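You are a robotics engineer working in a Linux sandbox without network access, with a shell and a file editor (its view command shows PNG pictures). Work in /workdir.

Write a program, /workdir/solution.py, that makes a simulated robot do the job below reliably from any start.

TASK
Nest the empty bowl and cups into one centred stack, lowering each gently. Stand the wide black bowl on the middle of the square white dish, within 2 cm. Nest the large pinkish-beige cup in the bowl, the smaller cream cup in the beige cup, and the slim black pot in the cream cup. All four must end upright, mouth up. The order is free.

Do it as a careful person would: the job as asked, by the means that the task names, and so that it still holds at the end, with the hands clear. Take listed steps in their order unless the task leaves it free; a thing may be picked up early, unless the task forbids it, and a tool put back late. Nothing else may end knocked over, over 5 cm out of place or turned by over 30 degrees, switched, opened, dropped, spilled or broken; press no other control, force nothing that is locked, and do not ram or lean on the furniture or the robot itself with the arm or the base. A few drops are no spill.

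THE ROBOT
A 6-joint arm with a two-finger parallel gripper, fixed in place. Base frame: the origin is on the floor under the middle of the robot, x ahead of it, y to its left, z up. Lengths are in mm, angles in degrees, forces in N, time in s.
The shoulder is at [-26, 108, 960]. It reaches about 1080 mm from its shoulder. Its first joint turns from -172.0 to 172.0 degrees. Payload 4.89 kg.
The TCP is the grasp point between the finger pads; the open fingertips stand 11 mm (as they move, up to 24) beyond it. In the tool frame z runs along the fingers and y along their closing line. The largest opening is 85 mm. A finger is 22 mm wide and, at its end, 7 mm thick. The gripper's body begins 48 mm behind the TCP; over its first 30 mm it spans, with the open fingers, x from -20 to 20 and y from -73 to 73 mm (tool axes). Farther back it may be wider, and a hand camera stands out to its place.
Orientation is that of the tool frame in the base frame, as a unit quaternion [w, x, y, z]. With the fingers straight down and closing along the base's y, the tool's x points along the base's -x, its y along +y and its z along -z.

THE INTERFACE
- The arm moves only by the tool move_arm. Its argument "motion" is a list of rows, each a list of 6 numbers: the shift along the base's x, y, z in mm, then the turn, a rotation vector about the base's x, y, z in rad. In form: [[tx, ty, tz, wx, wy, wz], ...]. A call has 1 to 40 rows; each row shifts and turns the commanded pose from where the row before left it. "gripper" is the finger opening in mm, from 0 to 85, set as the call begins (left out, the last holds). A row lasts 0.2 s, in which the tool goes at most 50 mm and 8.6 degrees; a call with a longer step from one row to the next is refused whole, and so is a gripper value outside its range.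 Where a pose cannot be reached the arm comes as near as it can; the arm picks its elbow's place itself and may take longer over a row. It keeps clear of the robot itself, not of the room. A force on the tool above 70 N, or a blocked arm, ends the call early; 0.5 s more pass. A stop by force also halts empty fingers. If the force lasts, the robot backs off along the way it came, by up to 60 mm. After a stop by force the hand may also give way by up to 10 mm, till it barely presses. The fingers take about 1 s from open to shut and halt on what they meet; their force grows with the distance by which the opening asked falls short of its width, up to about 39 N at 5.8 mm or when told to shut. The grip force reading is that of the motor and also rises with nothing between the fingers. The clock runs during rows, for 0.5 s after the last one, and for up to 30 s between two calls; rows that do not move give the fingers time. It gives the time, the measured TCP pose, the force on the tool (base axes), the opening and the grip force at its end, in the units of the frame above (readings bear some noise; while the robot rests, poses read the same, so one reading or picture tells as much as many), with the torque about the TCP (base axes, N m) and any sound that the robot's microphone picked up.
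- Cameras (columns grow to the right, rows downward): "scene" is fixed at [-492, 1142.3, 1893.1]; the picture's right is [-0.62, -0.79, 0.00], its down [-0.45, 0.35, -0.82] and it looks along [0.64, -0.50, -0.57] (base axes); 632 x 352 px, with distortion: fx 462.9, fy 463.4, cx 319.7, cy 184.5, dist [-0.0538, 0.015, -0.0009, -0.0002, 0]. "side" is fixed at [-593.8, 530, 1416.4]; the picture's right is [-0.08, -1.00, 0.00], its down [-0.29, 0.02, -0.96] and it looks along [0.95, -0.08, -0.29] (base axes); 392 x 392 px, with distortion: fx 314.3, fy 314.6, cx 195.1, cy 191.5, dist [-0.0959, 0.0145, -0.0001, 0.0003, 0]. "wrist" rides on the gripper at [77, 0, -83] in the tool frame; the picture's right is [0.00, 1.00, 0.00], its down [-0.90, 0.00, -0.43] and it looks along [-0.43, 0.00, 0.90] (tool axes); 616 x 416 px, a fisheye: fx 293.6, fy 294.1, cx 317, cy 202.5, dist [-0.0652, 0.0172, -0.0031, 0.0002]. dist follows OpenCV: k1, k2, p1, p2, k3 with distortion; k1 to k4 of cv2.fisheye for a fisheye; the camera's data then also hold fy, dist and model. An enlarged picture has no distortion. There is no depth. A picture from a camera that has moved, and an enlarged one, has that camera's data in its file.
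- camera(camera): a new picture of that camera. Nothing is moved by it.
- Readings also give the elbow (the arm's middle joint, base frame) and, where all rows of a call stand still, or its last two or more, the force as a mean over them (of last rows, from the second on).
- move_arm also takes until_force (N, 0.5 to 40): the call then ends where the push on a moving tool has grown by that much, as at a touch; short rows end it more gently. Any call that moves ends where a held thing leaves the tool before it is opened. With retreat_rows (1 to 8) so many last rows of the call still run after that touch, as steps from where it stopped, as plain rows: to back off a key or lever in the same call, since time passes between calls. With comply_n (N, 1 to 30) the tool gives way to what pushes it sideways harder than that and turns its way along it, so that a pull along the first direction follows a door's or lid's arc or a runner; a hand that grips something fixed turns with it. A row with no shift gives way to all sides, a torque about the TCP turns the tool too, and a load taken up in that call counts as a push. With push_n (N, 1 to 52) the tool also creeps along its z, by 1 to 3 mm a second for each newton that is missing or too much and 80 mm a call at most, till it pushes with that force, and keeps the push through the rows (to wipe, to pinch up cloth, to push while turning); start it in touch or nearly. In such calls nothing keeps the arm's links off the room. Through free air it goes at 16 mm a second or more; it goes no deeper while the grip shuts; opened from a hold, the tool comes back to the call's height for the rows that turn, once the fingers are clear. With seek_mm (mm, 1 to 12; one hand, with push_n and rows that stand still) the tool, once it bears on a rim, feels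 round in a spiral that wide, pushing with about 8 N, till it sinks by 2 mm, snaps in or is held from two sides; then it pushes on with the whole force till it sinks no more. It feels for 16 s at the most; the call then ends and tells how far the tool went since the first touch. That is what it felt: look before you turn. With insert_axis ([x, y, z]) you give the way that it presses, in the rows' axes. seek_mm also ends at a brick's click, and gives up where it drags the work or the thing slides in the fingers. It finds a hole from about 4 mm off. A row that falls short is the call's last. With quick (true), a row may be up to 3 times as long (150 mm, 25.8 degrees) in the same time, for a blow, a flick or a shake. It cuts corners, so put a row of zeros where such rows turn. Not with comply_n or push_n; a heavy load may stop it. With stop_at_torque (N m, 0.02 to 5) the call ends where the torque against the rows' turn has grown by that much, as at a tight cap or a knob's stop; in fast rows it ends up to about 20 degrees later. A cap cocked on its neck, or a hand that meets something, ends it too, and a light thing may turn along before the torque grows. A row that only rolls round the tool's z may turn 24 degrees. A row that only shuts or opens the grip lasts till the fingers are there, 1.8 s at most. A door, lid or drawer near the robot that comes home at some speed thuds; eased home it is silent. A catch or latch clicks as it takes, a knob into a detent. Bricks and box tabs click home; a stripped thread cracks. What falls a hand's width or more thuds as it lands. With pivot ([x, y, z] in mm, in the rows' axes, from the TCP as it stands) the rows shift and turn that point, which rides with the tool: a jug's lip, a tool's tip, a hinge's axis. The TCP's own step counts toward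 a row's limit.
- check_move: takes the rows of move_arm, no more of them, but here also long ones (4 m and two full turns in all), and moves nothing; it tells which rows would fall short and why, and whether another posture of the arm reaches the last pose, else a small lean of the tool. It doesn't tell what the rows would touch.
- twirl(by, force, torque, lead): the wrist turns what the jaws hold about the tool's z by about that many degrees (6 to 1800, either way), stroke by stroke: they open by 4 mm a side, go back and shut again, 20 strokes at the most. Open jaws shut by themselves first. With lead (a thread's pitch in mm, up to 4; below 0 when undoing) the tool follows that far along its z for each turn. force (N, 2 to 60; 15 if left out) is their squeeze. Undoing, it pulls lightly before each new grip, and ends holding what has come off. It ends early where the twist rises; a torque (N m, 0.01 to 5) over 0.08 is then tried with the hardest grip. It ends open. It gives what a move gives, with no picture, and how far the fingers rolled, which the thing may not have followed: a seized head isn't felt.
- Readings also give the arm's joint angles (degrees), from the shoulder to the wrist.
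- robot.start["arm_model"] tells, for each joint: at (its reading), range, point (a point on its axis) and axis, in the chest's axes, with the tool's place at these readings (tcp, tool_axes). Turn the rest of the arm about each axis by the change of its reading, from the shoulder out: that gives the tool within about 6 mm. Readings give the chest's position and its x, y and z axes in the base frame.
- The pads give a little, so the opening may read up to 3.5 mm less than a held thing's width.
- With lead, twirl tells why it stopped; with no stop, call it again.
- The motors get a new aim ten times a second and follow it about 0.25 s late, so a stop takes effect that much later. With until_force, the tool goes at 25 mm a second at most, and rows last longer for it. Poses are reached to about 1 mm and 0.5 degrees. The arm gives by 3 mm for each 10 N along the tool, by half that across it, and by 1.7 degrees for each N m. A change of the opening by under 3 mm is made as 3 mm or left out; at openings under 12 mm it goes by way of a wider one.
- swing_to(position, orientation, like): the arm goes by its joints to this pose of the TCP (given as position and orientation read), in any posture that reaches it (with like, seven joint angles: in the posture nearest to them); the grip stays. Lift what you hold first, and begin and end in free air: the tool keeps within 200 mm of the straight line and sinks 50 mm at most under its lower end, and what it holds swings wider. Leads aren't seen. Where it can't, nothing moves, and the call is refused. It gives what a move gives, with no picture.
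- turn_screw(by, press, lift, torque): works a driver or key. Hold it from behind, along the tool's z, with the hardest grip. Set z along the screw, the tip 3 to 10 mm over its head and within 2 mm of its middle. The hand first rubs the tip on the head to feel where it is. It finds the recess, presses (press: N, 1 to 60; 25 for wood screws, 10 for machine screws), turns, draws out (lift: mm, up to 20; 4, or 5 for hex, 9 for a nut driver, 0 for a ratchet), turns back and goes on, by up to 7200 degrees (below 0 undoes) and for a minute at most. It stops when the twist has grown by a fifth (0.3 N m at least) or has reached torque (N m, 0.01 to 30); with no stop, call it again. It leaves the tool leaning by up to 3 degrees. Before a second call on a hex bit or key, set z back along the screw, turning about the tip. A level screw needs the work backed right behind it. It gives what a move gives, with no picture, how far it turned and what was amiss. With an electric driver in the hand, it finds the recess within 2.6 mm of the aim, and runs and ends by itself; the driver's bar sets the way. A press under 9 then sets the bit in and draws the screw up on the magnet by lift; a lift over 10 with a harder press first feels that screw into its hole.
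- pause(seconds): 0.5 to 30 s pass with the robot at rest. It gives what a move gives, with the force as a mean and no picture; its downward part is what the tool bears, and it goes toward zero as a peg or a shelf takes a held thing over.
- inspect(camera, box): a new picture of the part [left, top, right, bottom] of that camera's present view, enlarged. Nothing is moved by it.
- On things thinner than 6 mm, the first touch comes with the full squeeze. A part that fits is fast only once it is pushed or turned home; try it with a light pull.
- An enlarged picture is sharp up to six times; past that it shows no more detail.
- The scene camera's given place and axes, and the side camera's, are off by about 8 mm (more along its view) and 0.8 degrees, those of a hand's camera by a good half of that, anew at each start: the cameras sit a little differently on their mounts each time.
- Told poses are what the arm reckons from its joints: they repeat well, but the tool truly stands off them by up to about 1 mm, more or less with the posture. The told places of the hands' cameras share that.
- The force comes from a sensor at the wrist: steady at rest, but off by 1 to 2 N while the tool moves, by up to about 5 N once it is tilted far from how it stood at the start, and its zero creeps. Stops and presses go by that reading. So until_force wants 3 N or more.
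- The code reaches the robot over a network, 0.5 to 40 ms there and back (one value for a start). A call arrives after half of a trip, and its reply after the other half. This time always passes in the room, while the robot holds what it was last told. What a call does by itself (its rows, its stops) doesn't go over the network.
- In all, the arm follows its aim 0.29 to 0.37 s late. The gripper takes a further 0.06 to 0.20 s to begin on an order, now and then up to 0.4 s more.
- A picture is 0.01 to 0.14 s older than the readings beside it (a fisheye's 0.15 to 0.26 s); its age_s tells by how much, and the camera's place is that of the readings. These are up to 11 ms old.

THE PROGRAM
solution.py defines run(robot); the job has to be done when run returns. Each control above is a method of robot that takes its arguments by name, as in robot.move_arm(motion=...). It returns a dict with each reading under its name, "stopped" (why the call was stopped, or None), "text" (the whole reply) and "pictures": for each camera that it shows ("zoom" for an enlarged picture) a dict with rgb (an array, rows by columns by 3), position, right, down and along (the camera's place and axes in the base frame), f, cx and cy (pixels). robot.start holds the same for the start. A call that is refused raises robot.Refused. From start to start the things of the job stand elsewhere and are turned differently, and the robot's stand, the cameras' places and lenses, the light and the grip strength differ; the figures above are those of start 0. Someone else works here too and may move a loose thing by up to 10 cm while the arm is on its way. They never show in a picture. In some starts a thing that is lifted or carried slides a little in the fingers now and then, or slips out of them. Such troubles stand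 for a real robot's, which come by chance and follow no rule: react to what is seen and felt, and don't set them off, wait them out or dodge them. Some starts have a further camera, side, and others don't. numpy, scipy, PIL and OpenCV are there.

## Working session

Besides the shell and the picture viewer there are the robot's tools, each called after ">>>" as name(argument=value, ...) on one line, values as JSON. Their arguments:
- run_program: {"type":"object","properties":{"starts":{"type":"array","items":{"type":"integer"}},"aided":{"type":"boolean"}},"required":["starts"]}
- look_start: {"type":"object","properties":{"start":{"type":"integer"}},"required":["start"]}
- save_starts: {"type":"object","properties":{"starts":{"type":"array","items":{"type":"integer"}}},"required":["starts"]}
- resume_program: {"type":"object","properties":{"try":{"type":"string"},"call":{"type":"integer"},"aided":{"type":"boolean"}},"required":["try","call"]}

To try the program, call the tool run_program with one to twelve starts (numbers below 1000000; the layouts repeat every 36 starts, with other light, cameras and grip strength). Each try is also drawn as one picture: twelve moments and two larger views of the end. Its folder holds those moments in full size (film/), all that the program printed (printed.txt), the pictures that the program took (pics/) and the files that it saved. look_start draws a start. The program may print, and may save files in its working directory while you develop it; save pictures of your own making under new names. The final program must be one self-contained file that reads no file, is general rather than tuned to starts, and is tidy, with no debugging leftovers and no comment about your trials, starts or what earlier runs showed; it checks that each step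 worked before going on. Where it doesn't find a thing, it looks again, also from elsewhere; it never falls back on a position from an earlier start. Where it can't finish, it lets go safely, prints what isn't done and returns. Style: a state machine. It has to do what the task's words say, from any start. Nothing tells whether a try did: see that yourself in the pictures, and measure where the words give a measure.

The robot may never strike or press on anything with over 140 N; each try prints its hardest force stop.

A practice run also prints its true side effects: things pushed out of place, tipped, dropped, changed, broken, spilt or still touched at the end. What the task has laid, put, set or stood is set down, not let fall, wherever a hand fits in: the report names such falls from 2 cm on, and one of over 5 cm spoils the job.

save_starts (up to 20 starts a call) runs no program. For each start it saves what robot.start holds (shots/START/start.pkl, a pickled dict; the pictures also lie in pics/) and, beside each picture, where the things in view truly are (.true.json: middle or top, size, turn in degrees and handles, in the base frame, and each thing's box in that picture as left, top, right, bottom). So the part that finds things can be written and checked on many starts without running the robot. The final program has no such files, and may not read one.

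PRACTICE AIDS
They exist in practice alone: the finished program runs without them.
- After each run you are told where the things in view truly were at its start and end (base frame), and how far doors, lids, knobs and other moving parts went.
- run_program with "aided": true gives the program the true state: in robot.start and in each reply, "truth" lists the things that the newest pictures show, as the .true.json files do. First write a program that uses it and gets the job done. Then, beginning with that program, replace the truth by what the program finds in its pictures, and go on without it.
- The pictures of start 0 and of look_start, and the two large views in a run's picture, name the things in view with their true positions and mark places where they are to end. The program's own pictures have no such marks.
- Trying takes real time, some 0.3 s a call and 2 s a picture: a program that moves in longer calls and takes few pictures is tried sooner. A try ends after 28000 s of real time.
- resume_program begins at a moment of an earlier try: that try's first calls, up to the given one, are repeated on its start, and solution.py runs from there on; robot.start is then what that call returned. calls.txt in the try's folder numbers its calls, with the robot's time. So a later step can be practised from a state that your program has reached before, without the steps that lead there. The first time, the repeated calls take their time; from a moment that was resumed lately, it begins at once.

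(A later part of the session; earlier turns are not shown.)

>>> run_program(starts=[38,39,40,42,43,44,45,46,47,49,51,52], aided=true)

```text
start 38: the program ran to its end; ended at 257 s after 108 calls; force stops 0; side effects: none; picture: runs/012_start38/film.png
truly, at the start (base frame, mm): tint bowl middle [553.0, 567.0, 910.0], turned 40.0 degrees; pill dish middle [503.0, 346.0, 887.0], turned 172.0 degrees; brush cup middle [506.0, 5.0, 928.0], turned 145.0 degrees; tint bowl top [553.0, 567.0, 885.0], turned 40.0 degrees; dosing cup middle [466.0, 177.0, 918.0], turned 86.0 degrees; brush cup top [506.0, 5.0, 885.0], turned 145.0 degrees; brush pot middle [563.0, 780.0, 930.0], turned 130.0 degrees; dosing cup top [466.0, 177.0, 885.0], turned 86.0 degrees
truly, at the end (base frame, mm): tint bowl middle [503.0, 346.0, 914.0], turned 31.0 degrees; pill dish middle [503.0, 346.0, 887.0], turned 172.0 degrees; brush cup middle [504.0, 346.0, 937.0], turned 138.0 degrees; tint bowl top [503.0, 346.0, 889.0], turned 31.0 degrees; dosing cup middle [505.0, 346.0, 932.0], turned 87.0 degrees; brush cup top [504.0, 346.0, 894.0], turned 138.0 degrees; brush pot middle [506.0, 346.0, 949.0], turned 100.0 degrees; dosing cup top [505.0, 346.0, 899.0], turned 87.0 degrees; nail lamp start button middle [743.0, 565.0, 968.0], slid to -0.0 (shut 0.0, open 3.0); press-on nail holder middle [728.0, 430.0, 894.0], turned -90.0 degrees; felt bit middle [748.0, 312.0, 893.0], turned to -0.0 degrees (shut 0.0, open 360.0); press-on nail holder middle [783.0, 430.0, 894.0], turned -90.0 degrees; nail buffer middle [748.0, 223.0, 893.0], turned -90.0 degrees; nail buffer switch middle [748.0, 194.0, 911.0], slid to 0.0 (shut 0.0, open 13.0); nail lamp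 middle [773.0, 610.0, 922.0], turned -90.0 degrees; make-up mirror head middle [978.0, 330.0, 1090.0], turned to 0.0 degrees (shut 0.0, open 30.0)
truly, parts that move: nail lamp start button slides from 0 (shut) to 3 (open) mm: -0 at the start, -0 to -0 on the way, -0 at the end; felt bit turns from 0 (shut) to 360 (open) degrees: -0 at the start, -0 to -0 on the way, -0 at the end; nail buffer switch slides from 0 (shut) to 13 (open) mm: 0 at the start, 0 to 0 on the way, 0 at the end; powder compact lid turns from 0 (shut) to 125 (open) degrees: -0 at the start, -0 to -0 on the way, -0 at the end; brush washer start button slides from 0 (shut) to 3 (open) mm: -0 at the start, -0 to -0 on the way, -0 at the end; heated hair brush switch slides from 0 (shut) to 13 (open) mm: -0 at the start, -0 to -0 on the way, -0 at the end; safety outlet test button slides from 0 (shut) to 3 (open) mm: -0 at the start, -0 to -0 on the way, -0 at the end; safety outlet reset button slides from 0 (shut) to 3 (open) mm: -0 at the start, -0 to -0 on the way, -0 at the end

start 39: the program ran to its end; ended at 264 s after 114 calls; force stops 0; side effects: none; picture: runs/012_start39/film.png
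truly, at the start (base frame, mm): tint bowl middle [531.0, 600.0, 910.0], turned 80.0 degrees; pill dish middle [571.0, 280.0, 887.0], turned 36.0 degrees; brush cup middle [518.0, -38.0, 928.0], turned -91.0 degrees; tint bowl top [531.0, 600.0, 885.0], turned 80.0 degrees; dosing cup middle [457.0, 144.0, 918.0], turned 1.0 degrees; brush cup top [518.0, -38.0, 885.0], turned -91.0 degrees; brush pot middle [621.0, 876.0, 930.0], turned -118.0 degrees; dosing cup top [457.0, 144.0, 885.0], turned 1.0 degrees
truly, at the end (base frame, mm): tint bowl middle [570.0, 280.0, 914.0], turned 54.0 degrees; pill dish middle [572.0, 280.0, 887.0], turned 36.0 degrees; brush cup middle [571.0, 280.0, 937.0], turned -87.0 degrees; tint bowl top [570.0, 280.0, 889.0], turned 54.0 degrees; dosing cup middle [571.0, 279.0, 932.0], turned -4.0 degrees; brush cup top [571.0, 280.0, 894.0], turned -87.0 degrees; brush pot middle [572.0, 278.0, 949.0], turned -161.0 degrees; dosing cup top [571.0, 279.0, 899.0], turned -4.0 degrees; nail buffer switch middle [698.0, 244.0, 911.0], slid to 0.0 (shut 0.0, open 13.0); nail buffer middle [698.0, 273.0, 893.0], turned -90.0 degrees; felt bit middle [698.0, 362.0, 893.0], turned to -0.0 degrees (shut 0.0, open 360.0); make-up mirror head middle [928.0, 380.0, 1090.0], turned to 0.0 degrees (shut 0.0, open 30.0); press-on nail holder middle [678.0, 480.0, 894.0], turned -90.0 degrees; powder compact lid middle [803.0, 230.0, 895.0], turned to -0.0 degrees (shut 0.0, open 125.0); press-on nail holder middle [733.0, 480.0, 894.0], turned -90.0 degrees; powder compact middle [803.0, 230.0, 885.0], turned -82.0 degrees
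truly, parts that move: nail lamp start button slides from 0 (shut) to 3 (open) mm: -0 at the start, -0 to -0 on the way, -0 at the end; felt bit turns from 0 (shut) to 360 (open) degrees: -0 at the start, -0 to -0 on the way, -0 at the end; nail buffer switch slides from 0 (shut) to 13 (open) mm: 0 at the start, 0 to 0 on the way, 0 at the end; powder compact lid turns from 0 (shut) to 125 (open) degrees: -0 at the start, -0 to -0 on the way, -0 at the end; heated hair brush switch slides from 0 (shut) to 13 (open) mm: -0 at the start, -0 to -0 on the way, -0 at the end; brush washer start button slides from 0 (shut) to 3 (open) mm: -0 at the start, -0 to -0 on the way, -0 at the end; hair dryer switch slides from 0 (shut) to 13 (open) mm: 0 at the start, 0 to 0 on the way, 0 at the end; safety outlet test button slides from 0 (shut) to 3 (open) mm: -0 at the start, -0 to -0 on the way, -0 at the end

start 40: the program ran to its end; ended at 217 s after 90 calls; force stops 0; side effects: none; picture: runs/012_start40/film.png
truly, at the start (base frame, mm): tint bowl middle [558.0, 499.0, 910.0], turned -2.0 degrees; pill dish middle [450.0, 357.0, 887.0], turned 94.0 degrees; brush cup middle [613.0, 304.0, 928.0], turned 150.0 degrees; tint bowl top [558.0, 499.0, 885.0], turned -2.0 degrees; dosing cup middle [422.0, 214.0, 918.0], turned 62.0 degrees; brush cup top [613.0, 304.0, 885.0], turned 150.0 degrees; brush pot middle [422.0, 768.0, 930.0], turned 82.0 degrees; dosing cup top [422.0, 214.0, 885.0], turned 62.0 degrees
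truly, at the end (base frame, mm): tint bowl middle [449.0, 357.0, 914.0], turned -3.0 degrees; pill dish middle [450.0, 357.0, 887.0], turned 94.0 degrees; brush cup middle [450.0, 357.0, 937.0], turned 150.0 degrees; tint bowl top [449.0, 357.0, 889.0], turned -3.0 degrees; dosing cup middle [452.0, 357.0, 932.0], turned 58.0 degrees; brush cup top [450.0, 357.0, 894.0], turned 150.0 degrees; brush pot middle [453.0, 356.0, 949.0], turned 87.0 degrees; dosing cup top [452.0, 357.0, 899.0], turned 58.0 degrees; felt bit middle [698.0, 412.0, 893.0], turned to -0.0 degrees (shut 0.0, open 360.0); nail buffer switch middle [698.0, 294.0, 911.0], slid to 0.0 (shut 0.0, open 13.0); nail buffer middle [698.0, 323.0, 893.0], turned -90.0 degrees; press-on nail holder middle [678.0, 530.0, 894.0], turned -90.0 degrees; nail lamp start button middle [693.0, 665.0, 968.0], slid to -0.0 (shut 0.0, open 3.0); press-on nail holder middle [733.0, 530.0, 894.0], turned -90.0 degrees; powder compact lid middle [803.0, 280.0, 895.0], turned to -0.0 degrees (shut 0.0, open 125.0); make-up mirror head middle [928.0, 430.0, 1090.0], turned to 0.0 degrees (shut 0.0, open 30.0)
truly, parts that move: felt bit turns from 0 (shut) to 360 (open) degrees: -0 at the start, -0 to -0 on the way, -0 at the end; nail buffer switch slides from 0 (shut) to 13 (open) mm: 0 at the start, 0 to 0 on the way, 0 at the end; nail lamp start button slides from 0 (shut) to 3 (open) mm: -0 at the start, -0 to -0 on the way, -0 at the end; powder compact lid turns from 0 (shut) to 125 (open) degrees: -0 at the start, -0 to -0 on the way, -0 at the end; heated hair brush switch slides from 0 (shut) to 13 (open) mm: -0 at the start, -0 to -0 on the way, -0 at the end; brush washer start button slides from 0 (shut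) to 3 (open) mm: -0 at the start, -0 to -0 on the way, -0 at the end; hair dryer switch slides from 0 (shut) to 13 (open) mm: 0 at the start, 0 to 0 on the way, 0 at the end; safety outlet reset button slides from 0 (shut) to 3 (open) mm: -0 at the start, -0 to -0 on the way, -0 at the end

start 42: the program ran to its end; ended at 229 s after 98 calls; force stops 0; side effects: none; picture: runs/012_start42/film.png
truly, at the start (base frame, mm): tint bowl middle [522.0, 541.0, 910.0], turned 113.0 degrees; pill dish middle [462.0, 392.0, 887.0], turned -12.0 degrees; brush cup middle [608.0, 234.0, 928.0], turned -162.0 degrees; tint bowl top [522.0, 541.0, 885.0], turned 113.0 degrees; dosing cup middle [427.0, 90.0, 918.0], turned -135.0 degrees; brush cup top [608.0, 234.0, 885.0], turned -162.0 degrees; brush pot middle [495.0, 709.0, 930.0], turned 45.0 degrees; dosing cup top [427.0, 90.0, 885.0], turned -135.0 degrees
truly, at the end (base frame, mm): tint bowl middle [461.0, 392.0, 914.0], turned 111.0 degrees; pill dish middle [462.0, 392.0, 887.0], turned -12.0 degrees; brush cup middle [462.0, 393.0, 937.0], turned -162.0 degrees; tint bowl top [461.0, 392.0, 889.0], turned 111.0 degrees; dosing cup middle [462.0, 393.0, 932.0], turned -136.0 degrees; brush cup top [462.0, 393.0, 894.0], turned -162.0 degrees; brush pot middle [463.0, 394.0, 949.0], turned 46.0 degrees; dosing cup top [462.0, 393.0, 899.0], turned -136.0 degrees; nail lamp start button middle [693.0, 615.0, 968.0], slid to -0.0 (shut 0.0, open 3.0); press-on nail holder middle [678.0, 480.0, 894.0], turned -90.0 degrees; felt bit middle [698.0, 362.0, 893.0], turned to -0.0 degrees (shut 0.0, open 360.0); press-on nail holder middle [733.0, 480.0, 894.0], turned -90.0 degrees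; nail buffer middle [698.0, 273.0, 893.0], turned -90.0 degrees; nail buffer switch middle [698.0, 244.0, 911.0], slid to 0.0 (shut 0.0, open 13.0); nail lamp middle [723.0, 660.0, 922.0], turned -90.0 degrees; make-up mirror head middle [928.0, 380.0, 1090.0], turned to 0.0 degrees (shut 0.0, open 30.0)
truly, parts that move: nail lamp start button slides from 0 (shut) to 3 (open) mm: -0 at the start, -0 to -0 on the way, -0 at the end; felt bit turns from 0 (shut) to 360 (open) degrees: -0 at the start, -0 to -0 on the way, -0 at the end; nail buffer switch slides from 0 (shut) to 13 (open) mm: 0 at the start, 0 to 0 on the way, 0 at the end; powder compact lid turns from 0 (shut) to 125 (open) degrees: -0 at the start, -0 to -0 on the way, -0 at the end; heated hair brush switch slides from 0 (shut) to 13 (open) mm: -0 at the start, -0 to -0 on the way, -0 at the end; brush washer start button slides from 0 (shut) to 3 (open) mm: -0 at the start, -0 to -0 on the way, -0 at the end; hair dryer switch slides from 0 (shut) to 13 (open) mm: 0 at the start, 0 to 0 on the way, 0 at the end; safety outlet reset button slides from 0 (shut) to 3 (open) mm: -0 at the start, -0 to -0 on the way, -0 at the end

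start 43: the program ran to its end; ended at 224 s after 91 calls; force stops 0; side effects: none; picture: runs/012_start43/film.png
truly, at the start (base frame, mm): tint bowl middle [447.0, 579.0, 910.0], turned -69.0 degrees; pill dish middle [478.0, 329.0, 887.0], turned 158.0 degrees; brush cup middle [450.0, 41.0, 928.0], turned 173.0 degrees; tint bowl top [447.0, 579.0, 885.0], turned -69.0 degrees; dosing cup middle [417.0, -50.0, 918.0], turned 73.0 degrees; brush cup top [450.0, 41.0, 885.0], turned 173.0 degrees; brush pot middle [606.0, 609.0, 930.0], turned -2.0 degrees; dosing cup top [417.0, -50.0, 885.0], turned 73.0 degrees
truly, at the end (base frame, mm): tint bowl middle [479.0, 329.0, 914.0], turned -89.0 degrees; pill dish middle [478.0, 329.0, 887.0], turned 158.0 degrees; brush cup middle [481.0, 329.0, 937.0], turned 145.0 degrees; tint bowl top [479.0, 329.0, 889.0], turned -89.0 degrees; dosing cup middle [482.0, 328.0, 932.0], turned 74.0 degrees; brush cup top [481.0, 329.0, 894.0], turned 145.0 degrees; brush pot middle [482.0, 328.0, 949.0], turned 2.0 degrees; dosing cup top [482.0, 328.0, 899.0], turned 74.0 degrees; felt bit middle [698.0, 362.0, 893.0], turned to -0.0 degrees (shut 0.0, open 360.0); press-on nail holder middle [678.0, 480.0, 894.0], turned -90.0 degrees; nail buffer switch middle [698.0, 244.0, 911.0], slid to 0.0 (shut 0.0, open 13.0); nail buffer middle [698.0, 273.0, 893.0], turned -90.0 degrees; nail lamp start button middle [693.0, 615.0, 968.0], slid to -0.0 (shut 0.0, open 3.0); press-on nail holder middle [733.0, 480.0, 894.0], turned -90.0 degrees; make-up mirror head middle [928.0, 380.0, 1090.0], turned to 0.0 degrees (shut 0.0, open 30.0); powder compact lid middle [803.0, 230.0, 895.0], turned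 to -0.0 degrees (shut 0.0, open 125.0)
truly, parts that move: nail lamp start button slides from 0 (shut) to 3 (open) mm: -0 at the start, -0 to -0 on the way, -0 at the end; felt bit turns from 0 (shut) to 360 (open) degrees: -0 at the start, -0 to -0 on the way, -0 at the end; nail buffer switch slides from 0 (shut) to 13 (open) mm: 0 at the start, 0 to 0 on the way, 0 at the end; powder compact lid turns from 0 (shut) to 125 (open) degrees: -0 at the start, -0 to -0 on the way, -0 at the end; heated hair brush switch slides from 0 (shut) to 13 (open) mm: -0 at the start, -0 to -0 on the way, -0 at the end; brush washer start button slides from 0 (shut) to 3 (open) mm: -0 at the start, -0 to -0 on the way, -0 at the end; hair dryer switch slides from 0 (shut) to 13 (open) mm: 0 at the start, 0 to 0 on the way, 0 at the end; safety outlet reset button slides from 0 (shut) to 3 (open) mm: -0 at the start, -0 to -0 on the way, -0 at the end

start 44: the program ran to its end; ended at 264 s after 108 calls; force stops 0; side effects: none; picture: runs/012_start44/film.png
truly, at the start (base frame, mm): tint bowl middle [541.0, 527.0, 910.0], turned 92.0 degrees; pill dish middle [491.0, 327.0, 887.0], turned -43.0 degrees; brush cup middle [372.0, 187.0, 928.0], turned 166.0 degrees; tint bowl top [541.0, 527.0, 885.0], turned 92.0 degrees; dosing cup middle [431.0, 42.0, 918.0], turned -153.0 degrees; brush cup top [372.0, 187.0, 885.0], turned 166.0 degrees; brush pot middle [429.0, 847.0, 930.0], turned 152.0 degrees; dosing cup top [431.0, 42.0, 885.0], turned -153.0 degrees; heated hair brush middle [648.0, 20.0, 901.0], turned -90.0 degrees; nail buffer switch middle [648.0, 244.0, 911.0], slid to 0.0 (shut 0.0, open 13.0); heated hair brush switch middle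 [648.0, -71.0, 916.0], slid to -0.0 (shut 0.0, open 13.0)
truly, at the end (base frame, mm): tint bowl middle [491.0, 328.0, 914.0], turned 77.0 degrees; pill dish middle [491.0, 327.0, 887.0], turned -43.0 degrees; brush cup middle [492.0, 327.0, 937.0], turned 158.0 degrees; tint bowl top [491.0, 328.0, 889.0], turned 77.0 degrees; dosing cup middle [493.0, 327.0, 932.0], turned -152.0 degrees; brush cup top [492.0, 327.0, 894.0], turned 158.0 degrees; brush pot middle [494.0, 327.0, 949.0], turned 107.0 degrees; dosing cup top [493.0, 327.0, 899.0], turned -152.0 degrees; felt bit middle [648.0, 362.0, 893.0], turned to -0.0 degrees (shut 0.0, open 360.0); nail buffer switch middle [648.0, 244.0, 911.0], slid to 0.0 (shut 0.0, open 13.0); press-on nail holder middle [628.0, 480.0, 894.0], turned -90.0 degrees; nail buffer middle [648.0, 273.0, 893.0], turned -90.0 degrees; press-on nail holder middle [683.0, 480.0, 894.0], turned -90.0 degrees; nail lamp start button middle [643.0, 615.0, 968.0], slid to -0.0 (shut 0.0, open 3.0); make-up mirror head middle [878.0, 380.0, 1090.0], turned to 0.0 degrees (shut 0.0, open 30.0); powder compact lid middle [753.0, 230.0, 895.0], turned to -0.0 degrees (shut 0.0, open 125.0)
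truly, parts that move: nail buffer switch slides from 0 (shut) to 13 (open) mm: 0 at the start, 0 to 0 on the way, 0 at the end; heated hair brush switch slides from 0 (shut) to 13 (open) mm: -0 at the start, -0 to -0 on the way, -0 at the end; nail lamp start button slides from 0 (shut) to 3 (open) mm: -0 at the start, -0 to -0 on the way, -0 at the end; make-up mirror head turns from 0 (shut) to 30 (open) degrees: 0 at the start, 0 to 0 on the way, 0 at the end; felt bit turns from 0 (shut) to 360 (open) degrees: -0 at the start, -0 to -0 on the way, -0 at the end; powder compact lid turns from 0 (shut) to 125 (open) degrees: -0 at the start, -0 to -0 on the way, -0 at the end; brush washer start button slides from 0 (shut) to 3 (open) mm: -0 at the start, -0 to -0 on the way, -0 at the end; hair dryer switch slides from 0 (shut) to 13 (open) mm: 0 at the start, 0 to 0 on the way, 0 at the end

start 45: the program ran to its end; ended at 271 s after 114 calls; force stops 0; side effects: none; picture: runs/012_start45/film.png
truly, at the start (base frame, mm): tint bowl middle [528.0, 515.0, 910.0], turned -159.0 degrees; pill dish middle [538.0, 267.0, 887.0], turned -139.0 degrees; brush cup middle [374.0, 243.0, 928.0], turned 20.0 degrees; dosing cup middle [399.0, 65.0, 918.0], turned 15.0 degrees; brush cup top [374.0, 243.0, 885.0], turned 20.0 degrees; brush pot middle [425.0, 817.0, 930.0], turned -46.0 degrees; dosing cup top [399.0, 65.0, 885.0], turned 15.0 degrees
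truly, at the end (base frame, mm): tint bowl middle [539.0, 267.0, 914.0], turned 173.0 degrees; pill dish middle [538.0, 267.0, 887.0], turned -139.0 degrees; brush cup middle [541.0, 266.0, 937.0], turned 28.0 degrees; tint bowl top [539.0, 267.0, 889.0], turned 173.0 degrees; dosing cup middle [540.0, 266.0, 932.0], turned 19.0 degrees; brush cup top [541.0, 266.0, 894.0], turned 28.0 degrees; brush pot middle [540.0, 266.0, 949.0], turned -82.0 degrees; dosing cup top [540.0, 266.0, 899.0], turned 19.0 degrees; make-up mirror head middle [878.0, 330.0, 1090.0], turned to 0.0 degrees (shut 0.0, open 30.0); felt bit middle [648.0, 312.0, 893.0], turned to -0.0 degrees (shut 0.0, open 360.0); nail buffer switch middle [648.0, 194.0, 911.0], slid to 0.0 (shut 0.0, open 13.0); nail buffer middle [648.0, 223.0, 893.0], turned -90.0 degrees; press-on nail holder middle [628.0, 430.0, 894.0], turned -90.0 degrees; press-on nail holder middle [683.0, 430.0, 894.0], turned -90.0 degrees; nail lamp start button middle [643.0, 565.0, 968.0], slid to -0.0 (shut 0.0, open 3.0); powder compact lid middle [753.0, 180.0, 895.0], turned to -0.0 degrees (shut 0.0, open 125.0)
truly, parts that move: nail lamp start button slides from 0 (shut) to 3 (open) mm: -0 at the start, -0 to -0 on the way, -0 at the end; felt bit turns from 0 (shut) to 360 (open) degrees: -0 at the start, -0 to -0 on the way, -0 at the end; nail buffer switch slides from 0 (shut) to 13 (open) mm: 0 at the start, 0 to 0 on the way, 0 at the end; powder compact lid turns from 0 (shut) to 125 (open) degrees: -0 at the start, -0 to -0 on the way, -0 at the end; make-up mirror head turns from 0 (shut) to 30 (open) degrees: 0 at the start, 0 to 0 on the way, 0 at the end; heated hair brush switch slides from 0 (shut)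 to 13 (open) mm: -0 at the start, -0 to -0 on the way, -0 at the end; brush washer start button slides from 0 (shut) to 3 (open) mm: -0 at the start, -0 to -0 on the way, -0 at the end; scrub disc turns from 0 (shut) to 360 (open) degrees: -0 at the start, -0 to -0 on the way, -0 at the end

start 46: the program ran to its end; ended at 265 s after 108 calls; force stops 0; side effects: none; picture: runs/012_start46/film.png
truly, at the start (base frame, mm): tint bowl middle [496.0, 512.0, 910.0], turned 72.0 degrees; pill dish middle [409.0, 270.0, 887.0], turned -64.0 degrees; brush cup middle [428.0, 94.0, 928.0], turned 162.0 degrees; tint bowl top [496.0, 512.0, 885.0], turned 72.0 degrees; dosing cup middle [390.0, -216.0, 918.0], turned -72.0 degrees; brush cup top [428.0, 94.0, 885.0], turned 162.0 degrees; brush pot middle [466.0, 799.0, 930.0], turned 20.0 degrees; dosing cup top [390.0, -216.0, 885.0], turned -72.0 degrees
truly, at the end (base frame, mm): tint bowl middle [409.0, 270.0, 914.0], turned 62.0 degrees; pill dish middle [409.0, 269.0, 887.0], turned -64.0 degrees; brush cup middle [409.0, 271.0, 937.0], turned 155.0 degrees; tint bowl top [409.0, 270.0, 889.0], turned 62.0 degrees; dosing cup middle [407.0, 270.0, 932.0], turned -47.0 degrees; brush cup top [409.0, 271.0, 894.0], turned 155.0 degrees; brush pot middle [408.0, 270.0, 949.0], turned -19.0 degrees; dosing cup top [407.0, 270.0, 899.0], turned -47.0 degrees; felt bit middle [648.0, 312.0, 893.0], turned to -0.0 degrees (shut 0.0, open 360.0); nail buffer switch middle [648.0, 194.0, 911.0], slid to 0.0 (shut 0.0, open 13.0); press-on nail holder middle [628.0, 430.0, 894.0], turned -90.0 degrees; nail buffer middle [648.0, 223.0, 893.0], turned -90.0 degrees; nail lamp start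 button middle [643.0, 565.0, 968.0], slid to -0.0 (shut 0.0, open 3.0); press-on nail holder middle [683.0, 430.0, 894.0], turned -90.0 degrees; make-up mirror head middle [878.0, 330.0, 1090.0], turned to 0.0 degrees (shut 0.0, open 30.0); powder compact lid middle [753.0, 180.0, 895.0], turned to -0.0 degrees (shut 0.0, open 125.0)
truly, parts that move: nail lamp start button slides from 0 (shut) to 3 (open) mm: -0 at the start, -0 to -0 on the way, -0 at the end; felt bit turns from 0 (shut) to 360 (open) degrees: -0 at the start, -0 to -0 on the way, -0 at the end; nail buffer switch slides from 0 (shut) to 13 (open) mm: 0 at the start, 0 to 0 on the way, 0 at the end; powder compact lid turns from 0 (shut) to 125 (open) degrees: -0 at the start, -0 to -0 on the way, -0 at the end; make-up mirror head turns from 0 (shut) to 30 (open) degrees: 0 at the start, 0 to 0 on the way, 0 at the end; heated hair brush switch slides from 0 (shut) to 13 (open) mm: -0 at the start, -0 to -0 on the way, -0 at the end; brush washer start button slides from 0 (shut) to 3 (open) mm: -0 at the start, -0 to -0 on the way, -0 at the end; scrub disc turns from 0 (shut) to 360 (open) degrees: -0 at the start, -0 to -0 on the way, -0 at the end

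start 47: the program ran to its end; ended at 266 s after 114 calls; force stops 0; side effects: none; picture: runs/012_start47/film.png
truly, at the start (base frame, mm): tint bowl middle [447.0, 422.0, 910.0], turned -134.0 degrees; pill dish middle [595.0, 248.0, 887.0], turned 88.0 degrees; brush cup middle [449.0, 163.0, 928.0], turned 72.0 degrees; tint bowl top [447.0, 422.0, 885.0], turned -134.0 degrees; dosing cup middle [423.0, -79.0, 918.0], turned 82.0 degrees; brush cup top [449.0, 163.0, 885.0], turned 72.0 degrees; brush pot middle [612.0, 666.0, 930.0], turned -151.0 degrees; dosing cup top [423.0, -79.0, 885.0], turned 82.0 degrees
truly, at the end (base frame, mm): tint bowl middle [595.0, 248.0, 914.0], turned -153.0 degrees; pill dish middle [595.0, 248.0, 887.0], turned 88.0 degrees; brush cup middle [596.0, 248.0, 937.0], turned 72.0 degrees; tint bowl top [595.0, 248.0, 889.0], turned -153.0 degrees; dosing cup middle [597.0, 248.0, 932.0], turned 90.0 degrees; brush cup top [596.0, 248.0, 894.0], turned 72.0 degrees; brush pot middle [597.0, 248.0, 949.0], turned -176.0 degrees; dosing cup top [597.0, 248.0, 899.0], turned 90.0 degrees; nail buffer switch middle [698.0, 244.0, 911.0], slid to 0.0 (shut 0.0, open 13.0); nail buffer middle [698.0, 273.0, 893.0], turned -90.0 degrees; make-up mirror head middle [928.0, 380.0, 1090.0], turned to 0.0 degrees (shut 0.0, open 30.0); felt bit middle [698.0, 362.0, 893.0], turned to -0.0 degrees (shut 0.0, open 360.0); powder compact lid middle [803.0, 230.0, 895.0], turned to -0.0 degrees (shut 0.0, open 125.0); powder compact middle [803.0, 230.0, 885.0], turned -82.0 degrees; press-on nail holder middle [678.0, 480.0, 894.0], turned -90.0 degrees; press-on nail holder middle [733.0, 480.0, 894.0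], turned -90.0 degrees
truly, parts that move: nail lamp start button slides from 0 (shut) to 3 (open) mm: -0 at the start, -0 to -0 on the way, -0 at the end; felt bit turns from 0 (shut) to 360 (open) degrees: -0 at the start, -0 to -0 on the way, -0 at the end; nail buffer switch slides from 0 (shut) to 13 (open) mm: 0 at the start, 0 to 0 on the way, 0 at the end; powder compact lid turns from 0 (shut) to 125 (open) degrees: -0 at the start, -0 to -0 on the way, -0 at the end; heated hair brush switch slides from 0 (shut) to 13 (open) mm: -0 at the start, -0 to -0 on the way, -0 at the end; brush washer start button slides from 0 (shut) to 3 (open) mm: -0 at the start, -0 to -0 on the way, -0 at the end; hair dryer switch slides from 0 (shut) to 13 (open) mm: 0 at the start, 0 to 0 on the way, 0 at the end; safety outlet test button slides from 0 (shut) to 3 (open) mm: -0 at the start, -0 to -0 on the way, -0 at the end

start 49: the program ran to its end; ended at 259 s after 113 calls; force stops 0; side effects: none; picture: runs/012_start49/film.png
truly, at the start (base frame, mm): tint bowl middle [629.0, 625.0, 910.0], turned 17.0 degrees; pill dish middle [634.0, 370.0, 887.0], turned 39.0 degrees; brush cup middle [590.0, 209.0, 928.0], turned 65.0 degrees; tint bowl top [629.0, 625.0, 885.0], turned 17.0 degrees; dosing cup middle [474.0, 299.0, 918.0], turned -174.0 degrees; brush cup top [590.0, 209.0, 885.0], turned 65.0 degrees; brush pot middle [556.0, 835.0, 930.0], turned -7.0 degrees; dosing cup top [474.0, 299.0, 885.0], turned -174.0 degrees
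truly, at the end (base frame, mm): tint bowl middle [634.0, 370.0, 914.0], turned -3.0 degrees; pill dish middle [634.0, 370.0, 887.0], turned 39.0 degrees; brush cup middle [635.0, 370.0, 937.0], turned 63.0 degrees; tint bowl top [634.0, 370.0, 889.0], turned -3.0 degrees; dosing cup middle [636.0, 369.0, 932.0], turned -175.0 degrees; brush cup top [635.0, 370.0, 894.0], turned 63.0 degrees; brush pot middle [634.0, 370.0, 949.0], turned -41.0 degrees; dosing cup top [636.0, 369.0, 899.0], turned -175.0 degrees; felt bit middle [748.0, 412.0, 893.0], turned to -0.0 degrees (shut 0.0, open 360.0); make-up mirror head middle [978.0, 430.0, 1090.0], turned to 0.0 degrees (shut 0.0, open 30.0); nail buffer switch middle [748.0, 294.0, 911.0], slid to 0.0 (shut 0.0, open 13.0); nail buffer middle [748.0, 323.0, 893.0], turned -90.0 degrees; press-on nail holder middle [728.0, 530.0, 894.0], turned -90.0 degrees; press-on nail holder middle [783.0, 530.0, 894.0], turned -90.0 degrees; nail lamp start button middle [743.0, 665.0, 968.0], slid to -0.0 (shut 0.0, open 3.0); powder compact lid middle [853.0, 280.0, 895.0], turned to -0.0 degrees (shut 0.0, open 125.0)
truly, parts that move: felt bit turns from 0 (shut) to 360 (open) degrees: -0 at the start, -0 to -0 on the way, -0 at the end; nail buffer switch slides from 0 (shut) to 13 (open) mm: 0 at the start, 0 to 0 on the way, 0 at the end; powder compact lid turns from 0 (shut) to 125 (open) degrees: -0 at the start, -0 to -0 on the way, -0 at the end; heated hair brush switch slides from 0 (shut) to 13 (open) mm: -0 at the start, -0 to -0 on the way, -0 at the end; safety outlet test button slides from 0 (shut) to 3 (open) mm: -0 at the start, -0 to -0 on the way, -0 at the end; safety outlet reset button slides from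 0 (shut) to 3 (open) mm: -0 at the start, -0 to -0 on the way, -0 at the end; nail lamp start button slides from 0 (shut) to 3 (open) mm: -0 at the start, -0 to -0 on the way, -0 at the end; make-up mirror switch slides from 0 (shut) to 13 (open) mm: 0 at the start, 0 to 0 on the way, 0 at the end

start 51: the program ran to its end; ended at 260 s after 107 calls; force stops 0; side effects: none; picture: runs/012_start51/film.png
truly, at the start (base frame, mm): tint bowl middle [565.0, 678.0, 910.0], turned 105.0 degrees; pill dish middle [598.0, 319.0, 887.0], turned 35.0 degrees; brush cup middle [590.0, 180.0, 928.0], turned -87.0 degrees; tint bowl top [565.0, 678.0, 885.0], turned 105.0 degrees; dosing cup middle [558.0, -108.0, 918.0], turned 139.0 degrees; brush cup top [590.0, 180.0, 885.0], turned -87.0 degrees; brush pot middle [595.0, 805.0, 930.0], turned -177.0 degrees; dosing cup top [558.0, -108.0, 885.0], turned 139.0 degrees
truly, at the end (base frame, mm): tint bowl middle [599.0, 319.0, 914.0], turned 81.0 degrees; pill dish middle [598.0, 319.0, 887.0], turned 35.0 degrees; brush cup middle [600.0, 318.0, 937.0], turned -90.0 degrees; tint bowl top [599.0, 319.0, 889.0], turned 81.0 degrees; dosing cup middle [600.0, 318.0, 932.0], turned 150.0 degrees; brush cup top [600.0, 318.0, 894.0], turned -90.0 degrees; brush pot middle [601.0, 318.0, 949.0], turned 157.0 degrees; dosing cup top [600.0, 318.0, 899.0], turned 150.0 degrees; felt bit middle [748.0, 312.0, 893.0], turned to -0.0 degrees (shut 0.0, open 360.0); press-on nail holder middle [728.0, 430.0, 894.0], turned -90.0 degrees; nail lamp start button middle [743.0, 565.0, 968.0], slid to -0.0 (shut 0.0, open 3.0); press-on nail holder middle [783.0, 430.0, 894.0], turned -90.0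 degrees; nail buffer switch middle [748.0, 194.0, 911.0], slid to 0.0 (shut 0.0, open 13.0); make-up mirror head middle [978.0, 330.0, 1090.0], turned to 0.0 degrees (shut 0.0, open 30.0); nail buffer middle [748.0, 223.0, 893.0], turned -90.0 degrees; nail lamp middle [773.0, 610.0, 922.0], turned -90.0 degrees
truly, parts that move: safety outlet test button slides from 0 (shut) to 3 (open) mm: -0 at the start, -0 to -0 on the way, -0 at the end; safety outlet reset button slides from 0 (shut) to 3 (open) mm: -0 at the start, -0 to -0 on the way, -0 at the end; heated hair brush switch slides from 0 (shut) to 13 (open) mm: -0 at the start, -0 to -0 on the way, -0 at the end; nail buffer switch slides from 0 (shut) to 13 (open) mm: 0 at the start, 0 to 0 on the way, 0 at the end; brush washer start button slides from 0 (shut) to 3 (open) mm: -0 at the start, -0 to -0 on the way, -0 at the end; powder compact lid turns from 0 (shut) to 125 (open) degrees: -0 at the start, -0 to -0 on the way, -0 at the end; felt bit turns from 0 (shut) to 360 (open) degrees: -0 at the start, -0 to -0 on the way, -0 at the end; nail lamp start button slides from 0 (shut) to 3 (open) mm: -0 at the start, -0 to -0 on the way, -0 at the end

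start 52: the program ran to its end; ended at 248 s after 107 calls; force stops 0; side effects: none; picture: runs/012_start52/film.png
truly, at the start (base frame, mm): tint bowl middle [551.0, 466.0, 910.0], turned 152.0 degrees; pill dish middle [476.0, 281.0, 887.0], turned 178.0 degrees; brush cup middle [539.0, 103.0, 928.0], turned -136.0 degrees; dosing cup middle [582.0, 228.0, 918.0], turned 112.0 degrees; brush cup top [539.0, 103.0, 885.0], turned -136.0 degrees; brush pot middle [571.0, 751.0, 930.0], turned -63.0 degrees; dosing cup top [582.0, 228.0, 885.0], turned 112.0 degrees
truly, at the end (base frame, mm): tint bowl middle [476.0, 281.0, 914.0], turned 142.0 degrees; pill dish middle [476.0, 281.0, 887.0], turned 178.0 degrees; brush cup middle [476.0, 281.0, 937.0], turned -130.0 degrees; tint bowl top [476.0, 281.0, 889.0], turned 142.0 degrees; dosing cup middle [475.0, 281.0, 932.0], turned 108.0 degrees; brush cup top [476.0, 281.0, 894.0], turned -130.0 degrees; brush pot middle [476.0, 279.0, 949.0], turned -85.0 degrees; dosing cup top [475.0, 281.0, 899.0], turned 108.0 degrees; felt bit middle [698.0, 312.0, 893.0], turned to -0.0 degrees (shut 0.0, open 360.0); press-on nail holder middle [678.0, 430.0, 894.0], turned -90.0 degrees; nail buffer switch middle [698.0, 194.0, 911.0], slid to 0.0 (shut 0.0, open 13.0); nail buffer middle [698.0, 223.0, 893.0], turned -90.0 degrees; nail lamp start button middle [693.0, 565.0, 968.0], slid to -0.0 (shut 0.0, open 3.0); press-on nail holder middle [733.0, 430.0, 894.0], turned -90.0 degrees; make-up mirror head middle [928.0, 330.0, 1090.0], turned to 0.0 degrees (shut 0.0, open 30.0); powder compact lid middle [803.0, 180.0, 895.0], turned to -0.0 degrees (shut 0.0, open 125.0)
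truly, parts that move: nail lamp start button slides from 0 (shut) to 3 (open) mm: -0 at the start, -0 to -0 on the way, -0 at the end; felt bit turns from 0 (shut) to 360 (open) degrees: -0 at the start, -0 to -0 on the way, -0 at the end; nail buffer switch slides from 0 (shut) to 13 (open) mm: 0 at the start, 0 to 0 on the way, 0 at the end; powder compact lid turns from 0 (shut) to 125 (open) degrees: -0 at the start, -0 to -0 on the way, -0 at the end; make-up mirror head turns from 0 (shut) to 30 (open) degrees: 0 at the start, 0 to 0 on the way, 0 at the end; brush washer start button slides from 0 (shut) to 3 (open) mm: -0 at the start, -0 to -0 on the way, -0 at the end; heated hair brush switch slides from 0 (shut) to 13 (open) mm: -0 at the start, -0 to -0 on the way, -0 at the end; scrub disc turns from 0 (shut) to 360 (open) degrees: -0 at the start, -0 to -0 on the way, -0 at the end
```

```bash
cd /workdir && for d in runs/012_start*; do echo "== $d"; grep -v -e "^\[" -e "from the middle" -e "^Done" $d/log.txt | cut -c1-200; grep -e "> recover" -e "> search" $d/log.txt | cut -c1-200; done
```

```text
== runs/012_start38
== runs/012_start39
The black bowl stands 55 mm from where it was
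== runs/012_start40
== runs/012_start42
The beige cup stands 64 mm from where it was
== runs/012_start43
== runs/012_start44
== runs/012_start45
The black bowl stands 86 mm from where it was
== runs/012_start46
== runs/012_start47
The black bowl stands 90 mm from where it was
== runs/012_start49
The black bowl stands 87 mm from where it was
== runs/012_start51
== runs/012_start52
```

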